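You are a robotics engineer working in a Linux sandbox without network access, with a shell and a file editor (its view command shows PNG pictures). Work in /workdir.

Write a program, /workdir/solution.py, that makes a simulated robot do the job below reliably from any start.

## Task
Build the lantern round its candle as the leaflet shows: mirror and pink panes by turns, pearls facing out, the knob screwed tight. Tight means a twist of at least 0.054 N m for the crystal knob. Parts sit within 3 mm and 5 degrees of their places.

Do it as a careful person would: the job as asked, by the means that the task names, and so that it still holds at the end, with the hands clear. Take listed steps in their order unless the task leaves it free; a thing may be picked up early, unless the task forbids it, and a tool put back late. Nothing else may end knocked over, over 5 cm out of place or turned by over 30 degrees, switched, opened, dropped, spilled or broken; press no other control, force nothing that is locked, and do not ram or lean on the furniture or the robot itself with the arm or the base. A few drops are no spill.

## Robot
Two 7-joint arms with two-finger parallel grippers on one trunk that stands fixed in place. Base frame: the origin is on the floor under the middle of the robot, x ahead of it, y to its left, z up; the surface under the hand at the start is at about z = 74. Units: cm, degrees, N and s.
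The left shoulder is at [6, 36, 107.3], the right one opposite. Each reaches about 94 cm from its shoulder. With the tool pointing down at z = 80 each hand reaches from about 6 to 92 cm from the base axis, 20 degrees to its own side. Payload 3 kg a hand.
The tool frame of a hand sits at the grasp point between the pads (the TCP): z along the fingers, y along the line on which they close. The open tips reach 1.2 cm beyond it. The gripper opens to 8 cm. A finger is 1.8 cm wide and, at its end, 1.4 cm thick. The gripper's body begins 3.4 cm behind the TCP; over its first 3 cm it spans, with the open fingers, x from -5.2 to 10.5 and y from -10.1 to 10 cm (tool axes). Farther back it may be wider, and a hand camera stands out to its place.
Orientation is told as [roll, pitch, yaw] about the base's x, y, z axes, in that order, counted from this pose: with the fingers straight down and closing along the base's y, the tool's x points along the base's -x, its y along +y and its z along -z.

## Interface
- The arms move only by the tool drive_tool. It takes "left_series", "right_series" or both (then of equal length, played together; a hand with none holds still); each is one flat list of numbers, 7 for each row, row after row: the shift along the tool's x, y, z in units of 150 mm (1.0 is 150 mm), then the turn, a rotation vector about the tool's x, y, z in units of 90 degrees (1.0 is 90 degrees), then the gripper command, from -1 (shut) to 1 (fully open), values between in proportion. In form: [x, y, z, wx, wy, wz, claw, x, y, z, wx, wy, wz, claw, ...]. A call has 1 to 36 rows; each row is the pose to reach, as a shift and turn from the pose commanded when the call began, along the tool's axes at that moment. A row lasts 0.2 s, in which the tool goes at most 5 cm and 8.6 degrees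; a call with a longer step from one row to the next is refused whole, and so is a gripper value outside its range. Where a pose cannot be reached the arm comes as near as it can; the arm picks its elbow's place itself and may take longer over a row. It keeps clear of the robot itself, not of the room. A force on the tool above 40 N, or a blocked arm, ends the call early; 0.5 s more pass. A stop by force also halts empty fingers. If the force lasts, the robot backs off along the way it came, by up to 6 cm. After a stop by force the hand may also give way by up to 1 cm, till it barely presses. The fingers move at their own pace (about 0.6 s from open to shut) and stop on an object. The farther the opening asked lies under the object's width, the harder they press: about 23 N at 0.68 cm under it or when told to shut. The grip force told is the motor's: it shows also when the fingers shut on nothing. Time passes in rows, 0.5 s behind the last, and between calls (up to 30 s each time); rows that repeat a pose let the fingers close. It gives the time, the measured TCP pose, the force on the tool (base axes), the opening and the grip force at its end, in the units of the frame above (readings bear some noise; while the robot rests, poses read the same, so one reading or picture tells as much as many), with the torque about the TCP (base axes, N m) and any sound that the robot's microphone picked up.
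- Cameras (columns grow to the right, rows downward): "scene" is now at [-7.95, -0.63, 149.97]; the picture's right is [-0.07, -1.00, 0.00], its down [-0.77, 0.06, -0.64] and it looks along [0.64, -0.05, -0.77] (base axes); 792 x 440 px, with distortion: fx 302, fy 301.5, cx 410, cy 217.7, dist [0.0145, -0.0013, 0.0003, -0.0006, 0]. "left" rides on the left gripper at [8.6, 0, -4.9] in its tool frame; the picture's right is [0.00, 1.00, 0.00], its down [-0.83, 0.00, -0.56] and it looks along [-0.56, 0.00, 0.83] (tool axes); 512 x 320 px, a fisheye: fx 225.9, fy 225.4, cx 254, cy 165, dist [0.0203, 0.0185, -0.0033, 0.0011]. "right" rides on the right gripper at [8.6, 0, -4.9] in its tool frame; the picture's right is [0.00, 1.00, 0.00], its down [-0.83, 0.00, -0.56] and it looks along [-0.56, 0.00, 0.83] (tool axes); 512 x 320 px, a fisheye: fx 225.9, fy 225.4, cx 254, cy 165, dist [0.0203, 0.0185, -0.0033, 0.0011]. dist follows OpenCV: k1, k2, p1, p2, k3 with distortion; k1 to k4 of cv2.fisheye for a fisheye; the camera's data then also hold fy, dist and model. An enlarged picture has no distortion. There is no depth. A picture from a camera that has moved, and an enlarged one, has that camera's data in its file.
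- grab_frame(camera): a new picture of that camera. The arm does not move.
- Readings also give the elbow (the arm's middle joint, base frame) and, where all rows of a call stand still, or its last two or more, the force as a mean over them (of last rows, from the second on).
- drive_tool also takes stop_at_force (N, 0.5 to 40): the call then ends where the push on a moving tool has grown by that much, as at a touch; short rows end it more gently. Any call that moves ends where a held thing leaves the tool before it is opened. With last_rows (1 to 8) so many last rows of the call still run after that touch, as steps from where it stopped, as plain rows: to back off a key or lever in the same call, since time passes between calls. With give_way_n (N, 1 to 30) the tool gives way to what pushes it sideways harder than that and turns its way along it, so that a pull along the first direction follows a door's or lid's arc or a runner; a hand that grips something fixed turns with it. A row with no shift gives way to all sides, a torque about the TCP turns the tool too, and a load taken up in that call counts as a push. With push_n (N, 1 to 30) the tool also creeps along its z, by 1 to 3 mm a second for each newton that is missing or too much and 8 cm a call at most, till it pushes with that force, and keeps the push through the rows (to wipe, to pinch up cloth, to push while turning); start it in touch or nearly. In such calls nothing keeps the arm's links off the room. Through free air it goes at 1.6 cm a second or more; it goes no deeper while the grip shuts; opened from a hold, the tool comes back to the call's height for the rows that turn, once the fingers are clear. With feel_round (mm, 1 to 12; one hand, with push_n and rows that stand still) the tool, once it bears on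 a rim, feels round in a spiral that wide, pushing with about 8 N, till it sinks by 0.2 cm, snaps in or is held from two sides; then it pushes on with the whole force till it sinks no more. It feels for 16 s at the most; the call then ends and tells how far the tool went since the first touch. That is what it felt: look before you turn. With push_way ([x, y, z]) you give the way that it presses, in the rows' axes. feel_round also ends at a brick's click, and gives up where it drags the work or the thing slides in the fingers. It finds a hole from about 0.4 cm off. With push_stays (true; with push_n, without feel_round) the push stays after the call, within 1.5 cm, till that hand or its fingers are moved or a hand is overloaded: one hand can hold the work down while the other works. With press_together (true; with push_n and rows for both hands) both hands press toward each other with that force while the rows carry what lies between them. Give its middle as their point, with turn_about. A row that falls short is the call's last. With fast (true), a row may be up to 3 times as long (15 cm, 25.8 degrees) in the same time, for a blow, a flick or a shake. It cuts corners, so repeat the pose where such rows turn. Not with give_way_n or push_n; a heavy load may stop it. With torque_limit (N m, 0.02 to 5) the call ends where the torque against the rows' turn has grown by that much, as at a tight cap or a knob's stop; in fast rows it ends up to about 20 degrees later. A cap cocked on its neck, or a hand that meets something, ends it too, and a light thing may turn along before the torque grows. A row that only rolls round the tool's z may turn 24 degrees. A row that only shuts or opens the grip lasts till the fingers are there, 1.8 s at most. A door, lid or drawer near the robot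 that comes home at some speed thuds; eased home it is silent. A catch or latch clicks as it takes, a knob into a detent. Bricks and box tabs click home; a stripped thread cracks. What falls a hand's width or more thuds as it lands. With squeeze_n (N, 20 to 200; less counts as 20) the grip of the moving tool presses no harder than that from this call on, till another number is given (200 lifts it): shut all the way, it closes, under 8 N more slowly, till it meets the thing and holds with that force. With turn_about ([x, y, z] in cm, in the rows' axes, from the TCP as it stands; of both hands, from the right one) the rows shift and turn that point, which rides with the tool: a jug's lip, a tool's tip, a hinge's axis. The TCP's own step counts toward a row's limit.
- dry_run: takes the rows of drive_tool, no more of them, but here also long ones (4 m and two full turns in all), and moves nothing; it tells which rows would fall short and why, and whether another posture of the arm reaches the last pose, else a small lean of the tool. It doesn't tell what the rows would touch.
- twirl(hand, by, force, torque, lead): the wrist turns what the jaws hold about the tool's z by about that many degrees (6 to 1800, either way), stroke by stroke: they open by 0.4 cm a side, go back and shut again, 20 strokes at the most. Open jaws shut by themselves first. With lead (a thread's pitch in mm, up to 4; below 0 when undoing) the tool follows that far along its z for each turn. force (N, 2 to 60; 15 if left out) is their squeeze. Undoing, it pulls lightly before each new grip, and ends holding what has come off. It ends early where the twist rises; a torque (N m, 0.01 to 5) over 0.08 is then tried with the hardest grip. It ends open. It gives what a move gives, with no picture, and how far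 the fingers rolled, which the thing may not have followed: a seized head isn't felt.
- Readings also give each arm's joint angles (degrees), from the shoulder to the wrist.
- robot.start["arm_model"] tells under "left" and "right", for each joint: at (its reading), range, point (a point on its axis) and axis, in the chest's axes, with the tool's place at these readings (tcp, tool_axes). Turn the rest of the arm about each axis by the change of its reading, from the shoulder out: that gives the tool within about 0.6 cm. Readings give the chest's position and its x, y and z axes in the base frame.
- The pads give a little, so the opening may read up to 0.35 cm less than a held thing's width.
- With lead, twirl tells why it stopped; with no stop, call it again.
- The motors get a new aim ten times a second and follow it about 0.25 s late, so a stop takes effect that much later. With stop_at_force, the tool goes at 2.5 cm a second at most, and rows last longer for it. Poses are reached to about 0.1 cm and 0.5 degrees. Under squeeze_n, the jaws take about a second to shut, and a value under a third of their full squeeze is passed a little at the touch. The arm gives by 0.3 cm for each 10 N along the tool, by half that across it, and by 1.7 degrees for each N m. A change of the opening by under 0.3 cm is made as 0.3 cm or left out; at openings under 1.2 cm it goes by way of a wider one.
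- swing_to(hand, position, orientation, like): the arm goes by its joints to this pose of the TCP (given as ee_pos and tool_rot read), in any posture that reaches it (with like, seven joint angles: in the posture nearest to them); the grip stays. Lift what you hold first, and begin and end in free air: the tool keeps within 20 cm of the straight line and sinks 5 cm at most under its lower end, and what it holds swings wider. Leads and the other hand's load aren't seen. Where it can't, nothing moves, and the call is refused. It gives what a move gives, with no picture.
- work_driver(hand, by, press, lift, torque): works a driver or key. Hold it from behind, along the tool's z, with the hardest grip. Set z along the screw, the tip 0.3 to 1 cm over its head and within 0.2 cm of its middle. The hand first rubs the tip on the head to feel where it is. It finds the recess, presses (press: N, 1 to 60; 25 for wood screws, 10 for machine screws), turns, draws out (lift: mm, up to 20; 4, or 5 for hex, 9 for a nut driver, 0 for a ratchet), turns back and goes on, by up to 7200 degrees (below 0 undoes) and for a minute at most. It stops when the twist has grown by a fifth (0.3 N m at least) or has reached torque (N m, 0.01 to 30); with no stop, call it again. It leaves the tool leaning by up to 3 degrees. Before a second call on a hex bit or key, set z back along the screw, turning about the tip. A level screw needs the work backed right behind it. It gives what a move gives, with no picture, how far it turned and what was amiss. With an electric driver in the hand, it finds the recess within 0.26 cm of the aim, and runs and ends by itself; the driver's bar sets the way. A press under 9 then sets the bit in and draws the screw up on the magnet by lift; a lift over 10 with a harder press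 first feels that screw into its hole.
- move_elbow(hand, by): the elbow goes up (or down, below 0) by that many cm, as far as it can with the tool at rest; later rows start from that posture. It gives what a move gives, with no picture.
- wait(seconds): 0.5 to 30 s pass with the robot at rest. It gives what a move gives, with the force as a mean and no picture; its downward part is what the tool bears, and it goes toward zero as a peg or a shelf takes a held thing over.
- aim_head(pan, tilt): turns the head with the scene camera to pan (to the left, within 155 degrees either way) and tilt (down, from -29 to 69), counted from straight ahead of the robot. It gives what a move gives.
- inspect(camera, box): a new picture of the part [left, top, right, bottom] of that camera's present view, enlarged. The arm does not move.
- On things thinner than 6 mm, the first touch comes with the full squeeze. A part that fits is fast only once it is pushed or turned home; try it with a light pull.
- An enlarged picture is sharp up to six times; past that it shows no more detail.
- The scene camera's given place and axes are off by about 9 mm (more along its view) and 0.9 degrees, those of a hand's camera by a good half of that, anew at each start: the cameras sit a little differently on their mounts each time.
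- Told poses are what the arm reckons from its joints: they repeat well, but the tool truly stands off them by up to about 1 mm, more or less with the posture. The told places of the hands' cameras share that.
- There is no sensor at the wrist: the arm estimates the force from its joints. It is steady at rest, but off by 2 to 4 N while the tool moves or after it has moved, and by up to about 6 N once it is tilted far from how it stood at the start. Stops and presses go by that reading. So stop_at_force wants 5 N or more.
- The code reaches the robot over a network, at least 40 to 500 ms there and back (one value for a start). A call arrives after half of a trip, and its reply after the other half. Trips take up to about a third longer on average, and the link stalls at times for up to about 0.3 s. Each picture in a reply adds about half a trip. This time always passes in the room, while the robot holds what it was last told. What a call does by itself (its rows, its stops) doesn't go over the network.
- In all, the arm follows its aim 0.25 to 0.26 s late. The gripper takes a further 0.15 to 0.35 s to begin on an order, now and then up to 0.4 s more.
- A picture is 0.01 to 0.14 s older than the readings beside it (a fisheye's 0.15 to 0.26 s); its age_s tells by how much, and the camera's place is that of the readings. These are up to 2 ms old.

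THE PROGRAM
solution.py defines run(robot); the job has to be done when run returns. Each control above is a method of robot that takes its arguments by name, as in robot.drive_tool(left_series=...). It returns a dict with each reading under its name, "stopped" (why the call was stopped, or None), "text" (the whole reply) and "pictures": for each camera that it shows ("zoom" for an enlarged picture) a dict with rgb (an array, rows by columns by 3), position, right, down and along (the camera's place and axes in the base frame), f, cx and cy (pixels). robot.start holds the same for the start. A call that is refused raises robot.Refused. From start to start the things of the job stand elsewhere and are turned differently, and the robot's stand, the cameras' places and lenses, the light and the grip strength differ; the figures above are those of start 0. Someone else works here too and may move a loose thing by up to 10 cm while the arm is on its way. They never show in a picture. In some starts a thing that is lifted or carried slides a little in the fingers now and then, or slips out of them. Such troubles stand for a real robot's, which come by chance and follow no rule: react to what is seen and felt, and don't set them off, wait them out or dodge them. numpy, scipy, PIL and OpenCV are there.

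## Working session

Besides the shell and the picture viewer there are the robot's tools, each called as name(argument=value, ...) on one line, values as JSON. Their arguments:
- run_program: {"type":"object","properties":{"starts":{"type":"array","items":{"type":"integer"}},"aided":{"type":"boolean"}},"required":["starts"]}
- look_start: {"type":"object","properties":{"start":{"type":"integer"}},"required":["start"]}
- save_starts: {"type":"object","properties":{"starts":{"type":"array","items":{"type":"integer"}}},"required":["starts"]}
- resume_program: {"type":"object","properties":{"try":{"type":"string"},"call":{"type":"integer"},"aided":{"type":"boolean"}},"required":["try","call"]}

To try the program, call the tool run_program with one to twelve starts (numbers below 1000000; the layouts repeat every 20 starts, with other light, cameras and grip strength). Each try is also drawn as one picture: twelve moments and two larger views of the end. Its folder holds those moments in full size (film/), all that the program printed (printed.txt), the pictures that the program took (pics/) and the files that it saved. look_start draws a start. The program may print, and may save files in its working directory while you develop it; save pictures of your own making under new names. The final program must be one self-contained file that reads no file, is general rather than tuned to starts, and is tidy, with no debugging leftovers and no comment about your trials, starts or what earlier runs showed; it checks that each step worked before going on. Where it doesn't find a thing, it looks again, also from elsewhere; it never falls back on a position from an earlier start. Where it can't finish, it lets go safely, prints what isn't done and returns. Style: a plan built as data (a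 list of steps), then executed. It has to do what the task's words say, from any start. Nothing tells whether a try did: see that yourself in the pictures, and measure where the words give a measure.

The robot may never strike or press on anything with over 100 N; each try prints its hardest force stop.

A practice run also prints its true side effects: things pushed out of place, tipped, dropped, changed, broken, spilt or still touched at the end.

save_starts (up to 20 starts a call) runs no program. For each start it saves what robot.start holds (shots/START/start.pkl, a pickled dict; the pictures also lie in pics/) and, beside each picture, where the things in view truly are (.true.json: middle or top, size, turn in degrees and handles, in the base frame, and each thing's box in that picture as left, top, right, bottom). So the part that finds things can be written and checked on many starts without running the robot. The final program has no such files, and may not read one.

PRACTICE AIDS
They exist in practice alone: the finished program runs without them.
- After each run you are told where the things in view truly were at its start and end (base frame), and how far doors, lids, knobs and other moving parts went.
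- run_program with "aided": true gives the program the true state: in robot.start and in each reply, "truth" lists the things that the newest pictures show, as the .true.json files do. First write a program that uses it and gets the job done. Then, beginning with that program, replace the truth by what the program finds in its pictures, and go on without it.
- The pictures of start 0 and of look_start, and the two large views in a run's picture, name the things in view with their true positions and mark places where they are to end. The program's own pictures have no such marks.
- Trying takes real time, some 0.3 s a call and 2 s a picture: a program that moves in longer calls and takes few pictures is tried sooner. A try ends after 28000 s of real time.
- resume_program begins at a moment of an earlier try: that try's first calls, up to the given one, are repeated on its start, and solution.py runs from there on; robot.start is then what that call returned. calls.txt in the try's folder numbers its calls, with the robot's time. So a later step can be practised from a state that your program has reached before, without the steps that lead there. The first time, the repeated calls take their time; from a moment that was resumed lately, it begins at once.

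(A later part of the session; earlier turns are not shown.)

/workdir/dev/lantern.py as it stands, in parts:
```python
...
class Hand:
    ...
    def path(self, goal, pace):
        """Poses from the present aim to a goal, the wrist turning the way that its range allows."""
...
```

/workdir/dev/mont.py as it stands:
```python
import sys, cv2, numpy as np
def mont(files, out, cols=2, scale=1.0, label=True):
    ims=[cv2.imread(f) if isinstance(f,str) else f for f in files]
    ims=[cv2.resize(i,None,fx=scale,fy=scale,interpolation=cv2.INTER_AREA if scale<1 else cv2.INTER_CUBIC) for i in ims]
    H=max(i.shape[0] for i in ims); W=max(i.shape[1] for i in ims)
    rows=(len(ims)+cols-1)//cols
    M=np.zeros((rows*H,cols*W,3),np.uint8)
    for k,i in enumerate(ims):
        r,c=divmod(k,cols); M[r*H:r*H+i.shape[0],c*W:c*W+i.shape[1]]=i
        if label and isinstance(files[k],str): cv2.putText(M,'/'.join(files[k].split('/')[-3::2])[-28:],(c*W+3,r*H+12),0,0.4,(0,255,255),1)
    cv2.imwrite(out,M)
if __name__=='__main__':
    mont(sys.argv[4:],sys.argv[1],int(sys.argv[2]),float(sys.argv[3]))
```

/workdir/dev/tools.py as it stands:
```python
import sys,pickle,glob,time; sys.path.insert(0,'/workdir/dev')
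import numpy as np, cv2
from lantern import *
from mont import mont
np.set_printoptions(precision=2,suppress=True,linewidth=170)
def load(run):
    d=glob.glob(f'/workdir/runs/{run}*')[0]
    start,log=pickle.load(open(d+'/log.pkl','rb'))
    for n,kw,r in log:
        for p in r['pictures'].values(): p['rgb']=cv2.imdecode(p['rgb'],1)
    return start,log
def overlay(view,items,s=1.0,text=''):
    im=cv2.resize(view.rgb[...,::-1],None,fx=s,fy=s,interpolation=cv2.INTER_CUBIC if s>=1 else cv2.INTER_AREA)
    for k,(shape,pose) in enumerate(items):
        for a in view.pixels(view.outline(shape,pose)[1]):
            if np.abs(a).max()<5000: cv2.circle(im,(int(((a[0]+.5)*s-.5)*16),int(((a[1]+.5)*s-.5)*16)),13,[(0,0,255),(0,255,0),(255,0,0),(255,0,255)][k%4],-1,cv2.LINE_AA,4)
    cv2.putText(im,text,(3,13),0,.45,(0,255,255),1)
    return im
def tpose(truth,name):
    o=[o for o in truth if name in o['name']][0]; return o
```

```bash
cd /workdir && python3 - <<'E'
import sys; sys.path.insert(0,'dev')
from tools import *
from track import toolpose
for run in ('009','010','011'):
  st,log=load(run)
  for i,(n,kw,r) in enumerate(log):
    if n=='twirl' or 'torque_limit' in kw:
        print(run,i,{k:v for k,v in kw.items() if 'series' not in k},r['time_s'],r['right_ee_pos'],r['right_tool_rot'],r['right_opening'],r['right_joint angles'][6],'|',r['stopped'],'|',[ (k,r[k]) for k in r if not k.startswith(('left_','right_','chest','head','truth','pict','text','stopped','time'))])
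E
cat dev/e7.py; grep -h -A14 '== knob' runs/012_start2[0134]/out.txt | cut -c1-230 | grep -v '^--' | head -60
```

```text
009 134 {'hand': 'right', 'by': 1200, 'force': 15, 'torque': 0.07, 'lead': 1.0} 312.6 [57.93, 1.9, 92.66] [-0.5, -0.9, 52.4] 4.12 -10.2 | None | [('fingers rolled', 751.0), ('strokes', 9)]
009 136 {'hand': 'right', 'by': 1200, 'force': 15, 'torque': 0.07, 'lead': 1.0} 378.1 [57.68, 1.67, 92.77] [-0.1, 0.2, -68.2] 4.1 103.0 | None | [('fingers rolled', 1020.0), ('strokes', 7)]
009 138 {'hand': 'right', 'by': 1200, 'force': 15, 'torque': 0.07, 'lead': 1.0} 424.6 [57.9, 1.73, 92.76] [0.5, -0.2, 79.6] 4.1 -36.4 | the twist at the wrist rose to the torque asked for | [('fingers rolled', 364.0), ('strokes', 5)]
010 1 {'hand': 'right', 'by': 90, 'force': 15, 'torque': 0.03, 'lead': 1.0} 437.7 [57.87, 1.72, 92.76] [0.6, -0.3, 73.8] 4.1 -31.1 | the twist at the wrist rose to the torque asked for | [('fingers rolled', 3.0), ('strokes', 2)]
010 3 {'hand': 'right', 'by': 90, 'force': 15, 'torque': 0.05, 'lead': 1.0} 450.6 [57.89, 1.69, 92.78] [0.5, -0.3, 66.3] 4.12 -24.0 | the twist at the wrist rose to the torque asked for | [('fingers rolled', 2.0), ('strokes', 2)]
010 5 {'hand': 'right', 'by': 90, 'force': 15, 'torque': 0.07, 'lead': 1.0} 463.9 [57.85, 1.76, 92.76] [0.6, -0.3, 58.2] 4.12 -16.3 | the twist at the wrist rose to the torque asked for | [('fingers rolled', 2.0), ('strokes', 2)]
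010 7 {'hand': 'right', 'by': 90, 'force': 15, 'torque': 0.08, 'lead': 1.0} 476.9 [57.88, 1.72, 92.77] [0.6, -0.3, 50.7] 4.12 -9.4 | the twist at the wrist rose to the torque asked for | [('fingers rolled', 2.0), ('strokes', 2)]
010 9 {'hand': 'right', 'by': 90, 'force': 15, 'torque': 0.1, 'lead': 1.0} 489.8 [57.88, 1.7, 92.75] [0.4, -0.3, 44.2] 4.12 -3.1 | the twist at the wrist rose to the torque asked for | [('fingers rolled', 2.0), ('strokes', 2)]
010 11 {'hand': 'right', 'by': 90, 'force': 15, 'torque': 0.13, 'lead': 1.0} 503.0 [57.89, 1.71, 92.75] [0.4, -0.3, 35.6] 4.12 5.0 | the twist at the wrist rose to the torque asked for | [('fingers rolled', 1.0), ('strokes', 2)]
011 2 {'torque_limit': 0.04} 428.8 [57.9, 1.71, 92.77] [0.5, -0.2, 76.8] 2.58 -33.8 | stopped in row 7 (right hand): the torque grew by the amount asked; the commanded pose is now the measured one | [("right joints allow a turn about the tool's z of", [190.0, -200.0])]
011 5 {'torque_limit': 0.06} 431.6 [57.89, 1.72, 92.77] [0.5, -0.2, 76.3] 2.58 -33.3 | stopped in row 5 (right hand): the torque grew by the amount asked; the commanded pose is now the measured one | [("right joints allow a turn about the tool's z of", [190.0, -200.0])]
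011 8 {'torque_limit': 0.09} 434.5 [57.88, 1.72, 92.77] [0.5, -0.2, 76.1] 2.58 -33.1 | stopped in row 4 (right hand): the torque grew by the amount asked; the commanded pose is now the measured one | [("right joints allow a turn about the tool's z of", [160.0, -200.0])]
011 11 {'torque_limit': 0.12} 439.4 [57.86, 1.74, 92.77] [0.5, -0.2, 71.6] 2.58 -28.8 | stopped in row 13 (right hand): the torque grew by the amount asked; the commanded pose is now the measured one | [("right joints allow a turn about the tool's z of", [160.0, -200.0])]
011 14 {'torque_limit': 0.16} 442.4 [57.85, 1.74, 92.77] [0.5, -0.2, 71.1] 2.58 -28.3 | stopped in row 6 (right hand): the torque grew by the amount asked; the commanded pose is now the measured one | [("right joints allow a turn about the tool's z of", [160.0, -200.0])]
011 17 {'torque_limit': 0.2} 445.4 [57.84, 1.74, 92.77] [0.5, -0.2, 70.9] 2.58 -28.2 | stopped in row 5 (right hand): the torque grew by the amount asked; the commanded pose is now the measured one | [("right joints allow a turn about the tool's z of", [160.0, -200.0])]
011 20 {'torque_limit': 0.26} 448.5 [57.83, 1.75, 92.75] [0.5, -0.2, 70.4] 2.58 -27.7 | stopped in row 6 (right hand): the torque grew by the amount asked; the commanded pose is now the measured one | [("right joints allow a turn about the tool's z of", [160.0, -200.0])]
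011 23 {'torque_limit': 0.35} 451.7 [57.82, 1.75, 92.75] [0.5, -0.2, 69.7] 2.58 -27.0 | stopped in row 6 (right hand): the torque grew by the amount asked; the commanded pose is now the measured one | [("right joints allow a turn about the tool's z of", [160.0, -210.0])]


def run(robot):
    import time
    def yaws():
        r = robot.inspect(camera='left', box=[150, 60, 350, 260])
        return [(o['name'][-5:], o['yaw']) for o in r['truth'] if o['name'] in ('lantern frame', 'lantern roof', 'crystal knob')]
    print(yaws())
    robot.drive_tool(right_series=[0, 0, 0, 0, 0, 0, -1] * 4)
    for tq in (0.04, 0.06, 0.09, 0.12, 0.16, 0.2, 0.26, 0.35):
        t0 = time.time()
        rows = [x for k in range(1, 17) for x in (0, 0, 0, 0, 0, 0.5 * k / 90, -1)]
        r = robot.drive_tool(right_series=rows, torque_limit=tq)
        print(tq, r['time_s'], r['right_ee_pos'], r['right_tool_rot'], r['right_moment'], round(time.time() - t0, 1), yaws())
        rows = [x for k in range(1, 3) for x in (0, 0, 0, 0, 0, -0.5 * k / 90, -1)]
        r = robot.drive_tool(right_series=rows)
        print('   back', r['right_tool_rot'], r['right_moment'])
== knob 99
short 0.17
gripped 103 t 203.2 pos [ 43.02 -41.05  76.49] open 2.65 grip 40.5
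{'name': 'crystal knob', 'centre': [43.4, -40.7, 76.2], 'size': [2.7, 2.8, 3.7], 'yaw': 45.0, 'tilt': 80, 'foot_top_z': [74.6, 77.9]}
{'name': 'crystal knob', 'centre': [51.1, -30.3, 79.4], 'size': [2.7, 2.8, 3.7], 'yaw': 101.0, 'tilt': 6, 'foot_top_z': [77.4, 81.4]} [32.8, 26.5, -10.5, 133.3, -59.9, 55.1, -26.4]
   [108] stopped: stopped in row 15 (right hand): the force on the tool changed by as much as was asked; the commanded pose now lies on the row's line, as far along as the tool got
short 0.3651027252705859
knob stood 108 t 214.9 pos [ 51.08 -30.2   77.48] open 2.65 grip 40.3
{'name': 'crystal knob', 'centre': [51.1, -30.3, 76.9], 'size': [2.7, 2.8, 3.7], 'yaw': 101.0, 'tilt': 6, 'foot_top_z': [74.9, 78.9]}
{'name': 'crystal knob', 'centre': [51.1, -30.1, 76.8], 'size': [2.7, 2.8, 3.7], 'yaw': 101.0, 'tilt': 0, 'foot_top_z': [75.0, 78.7]}
short 0.05
gripped 116 t 229.1 pos [ 51.07 -30.08  77.42] open 2.58 grip 40.4
{'name': 'crystal knob', 'centre': [58.3, -7.5, 93.9], 'size': [2.7, 2.8, 3.7], 'yaw': 122.0, 'tilt': 0, 'foot_top_z': [92.1, 95.8]}
   [120] stopped: stopped in row 5 (right hand): the force on the tool changed by as much as was asked; the commanded pose now lies on the row's line, as far along as the tool got
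short 1.7302311984240617
== knob 99
short 0.08
gripped 103 t 224.2 pos [ 48.6  -31.96  76.51] open 2.66 grip 44.2
{'name': 'crystal knob', 'centre': [48.8, -32.3, 76.4], 'size': [2.7, 2.8, 3.7], 'yaw': -67.0, 'tilt': 79, 'foot_top_z': [74.7, 78.0]}
{'name': 'crystal knob', 'centre': [57.5, -25.5, 79.6], 'size': [2.7, 2.8, 3.7], 'yaw': 87.0, 'tilt': 5, 'foot_top_z': [77.6, 81.6]} [154.1, -56.1, -122.3, 115.7, -88.8, 97.7, -21.9]
   [109] stopped: stopped in row 15 (right hand): the force on the tool changed by as much as was asked; the commanded pose now lies on the row's line, as far along as the tool got
short 0.22715633383202394
knob stood 109 t 240.8 pos [ 57.54 -25.44  77.37] open 2.58 grip 40.8
{'name': 'crystal knob', 'centre': [57.6, -25.6, 76.9], 'size': [2.7, 2.8, 3.7], 'yaw': 87.0, 'tilt': 5, 'foot_top_z': [74.9, 78.9]}
{'name': 'crystal knob', 'centre': [57.5, -25.4, 76.8], 'size': [2.7, 2.8, 3.7], 'yaw': 87.0, 'tilt': 0, 'foot_top_z': [75.0, 78.7]}
short 0.07
gripped 117 t 256.0 pos [ 57.45 -25.39  77.36] open 2.63 grip 44.3
{'name': 'crystal knob', 'centre': [60.9, -2.1, 93.9], 'size': [2.7, 2.8, 3.7], 'yaw': 106.0, 'tilt': 0, 'foot_top_z': [92.1, 95.8]}
   [121] stopped: stopped in row 10 (right hand): the force on the tool changed by as much as was asked; the commanded pose now lies on the row's line, as far along as the tool got
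short 0.6004165220911172
== knob 98
short 0.15
gripped 102 t 202.1 pos [ 48.52 -27.84  76.65] open 2.67 grip 31.6
{'name': 'crystal knob', 'centre': [48.8, -28.1, 76.3], 'size': [2.7, 2.8, 3.7], 'yaw': -43.0, 'tilt': 79, 'foot_top_z': [74.7, 78.0]}
{'name': 'crystal knob', 'centre': [57.7, -21.2, 79.7], 'size': [2.7, 2.8, 3.7], 'yaw': 101.0, 'tilt': 5, 'foot_top_z': [77.7, 81.6]} [158.3, -61.3, -119.6, 110.7, -89.5, 103.3, -21.2]
   [107] drive_tool: the right wrist leant on something, up to 11 N
short 0.3120897306865477
knob stood 107 t 216.0 pos [ 57.73 -21.02  77.36] open 2.67 grip 32.1
{'name': 'crystal knob', 'centre': [57.8, -21.2, 76.9], 'size': [2.7, 2.8, 3.7], 'yaw': 101.0, 'tilt': 5, 'foot_top_z': [74.9, 78.9]}
   [108] drive_tool: the right wrist leant on something, up to 12 N
   [109] drive_tool: the right wrist leant on something, up to 13 N
{'name': 'crystal knob', 'centre': [57.8, -21.1, 76.8], 'size': [2.7, 2.8, 3.7], 'yaw': 101.0, 'tilt': 0, 'foot_top_z': [75.0, 78.7]}
   moved while on the way [ 57.8 -21.1  77.4] [ 61.8 -24.5  77.4]
short 0.21
gripped 118 t 233.5 pos [ 61.98 -24.47  77.5 ] open 2.64 grip 31.8
== knob 100
short 0.12
gripped 104 t 205.1 pos [ 41.21 -33.44  76.69] open 2.94 grip 40.5
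{'name': 'crystal knob', 'centre': [41.7, -33.8, 76.4], 'size': [2.7, 2.8, 3.7], 'yaw': -18.0, 'tilt': 79, 'foot_top_z': [74.7, 78.1]}
{'name': 'crystal knob', 'centre': [48.9, -25.5, 79.3], 'size': [2.7, 2.8, 3.7], 'yaw': 118.0, 'tilt': 5, 'foot_top_z': [77.3, 81.2]} [-92.9, -44.7, 125.8, 136.6, -17.6, 40.2, -49.7]
   [109] stopped: stopped in row 14 (right hand): the force on the tool changed by as much as was asked; the commanded pose now lies on the row's line, as far along as the tool got
short 0.5016971197844514
knob stood 109 t 219.3 pos [ 48.96 -25.71  77.65] open 2.58 grip 39.4
{'name': 'crystal knob', 'centre': [48.9, -25.5, 76.9], 'size': [2.7, 2.8, 3.7], 'yaw': 118.0, 'tilt': 5, 'foot_top_z': [74.9, 78.9]}
{'name': 'crystal knob', 'centre': [48.9, -25.4, 76.8], 'size': [2.7, 2.8, 3.7], 'yaw': 118.0, 'tilt': 0, 'foot_top_z': [75.0, 78.7]}
short 0.06
gripped 117 t 233.0 pos [ 48.88 -25.4   77.35] open 2.6 grip 39.9
{'name': 'crystal knob', 'centre': [48.3, 0.0, 94.1], 'size': [2.7, 2.8, 3.7], 'yaw': 143.0, 'tilt': 0, 'foot_top_z': [92.3, 96.0]}
   [121] stopped: stopped in row 7 (right hand): the force on the tool changed by as much as was asked; the commanded pose now lies on the row's line, as far along as the tool got
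short 1.2819516371532909
```

```bash
cd /workdir && python3 - <<'E'
import pickle,glob,numpy as np,json
for k in range(20):
    f=glob.glob(f'shots/{k}/pics/*scene*.true.json')[0]
    t=json.load(open(f)); t=t if isinstance(t,list) else t.get('things',t)
    T={o['name']:o for o in t}
    c=lambda n:np.array(T[n]['centre'][:2])
    M=T['roof stand']; a=np.radians(M['yaw']); R=np.array([[np.cos(a),np.sin(a)],[-np.sin(a),np.cos(a)]])
    L=T['lantern leaflet']; b=np.radians(L['yaw']); RL=np.array([[np.cos(b),np.sin(b)],[-np.sin(b),np.cos(b)]])
    dl=lambda n: np.linalg.norm(np.maximum(np.abs(RL@(c(n)-c('lantern leaflet')))-np.array(L['size'][:2])/2,0))
    print(k,'frame',c('lantern frame'),'to candle %.0f roof %.0f knob %.0f'%tuple(np.linalg.norm(c('lantern frame')-c(n)) for n in ('pillar candle','lantern roof','crystal knob')),'| in mat: candle',(R@(c('pillar candle')-c('roof stand'))).round(1),'roof',(R@(c('lantern roof')-c('roof stand'))).round(1),'knob',(R@(c('crystal knob')-c('roof stand'))).round(1),'| leaflet to roof %.0f candle %.0f'%(dl('lantern roof'),dl('pillar candle')), 'candle',c('pillar candle'))
E
```

```text
0 frame [57.9 -9. ] to candle 25 roof 18 knob 35 | in mat: candle [-3.9 -7.5] roof [-5.2  6.3] knob [ 7.9 -8.3] | leaflet to roof 31 candle 43 candle [ 43.4 -28.9]
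1 frame [61.2 -2.5] to candle 23 roof 18 knob 32 | in mat: candle [-4.  -7.6] roof [-6.6  3.3] knob [ 5.5 -8.9] | leaflet to roof 29 candle 39 candle [ 50.3 -23. ]
2 frame [48.9 -9.6] to candle 30 roof 27 knob 35 | in mat: candle [-4.  -7.5] roof [-3.7  6.8] knob [ 1.8 -5.3] | leaflet to roof 33 candle 44 candle [ 43.1 -39.5]
3 frame [59.   2.7] to candle 23 roof 22 knob 32 | in mat: candle [-3.  -5.1] roof [-4.2  7.4] knob [ 5.8 -8.9] | leaflet to roof 35 candle 44 candle [ 52.8 -19.4]
4 frame [48.7  1.1] to candle 25 roof 21 knob 36 | in mat: candle [-3.2 -5.2] roof [-9.6  8.8] knob [ 6.7 -7.9] | leaflet to roof 29 candle 42 candle [ 44.3 -23.8]
5 frame [58.9 -2.7] to candle 20 roof 23 knob 30 | in mat: candle [-5.9 -7. ] roof [-5.4  8.6] knob [ 5.  -7.5] | leaflet to roof 33 candle 40 candle [ 52.6 -21.2]
6 frame [67.7  7.7] to candle 25 roof 21 knob 30 | in mat: candle [-4.  -7.5] roof [-3.3  6.9] knob [ 2.4 -7.7] | leaflet to roof 34 candle 41 candle [ 52.7 -12.1]
7 frame [51.3  1.3] to candle 25 roof 18 knob 27 | in mat: candle [-4.  -7.4] roof [-5.   9.2] knob [ 1.7 -3.2] | leaflet to roof 24 candle 38 candle [ 36.5 -18.3]
8 frame [58.3 -8. ] to candle 22 roof 31 knob 32 | in mat: candle [-4.  -7.5] roof [6.5 6.1] knob [ 7.1 -6.8] | leaflet to roof 34 candle 39 candle [ 50.8 -28.7]Traceback (most recent call last):
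  File "<stdin>", line 8, in <module>
KeyError: 'lantern leaflet'
```

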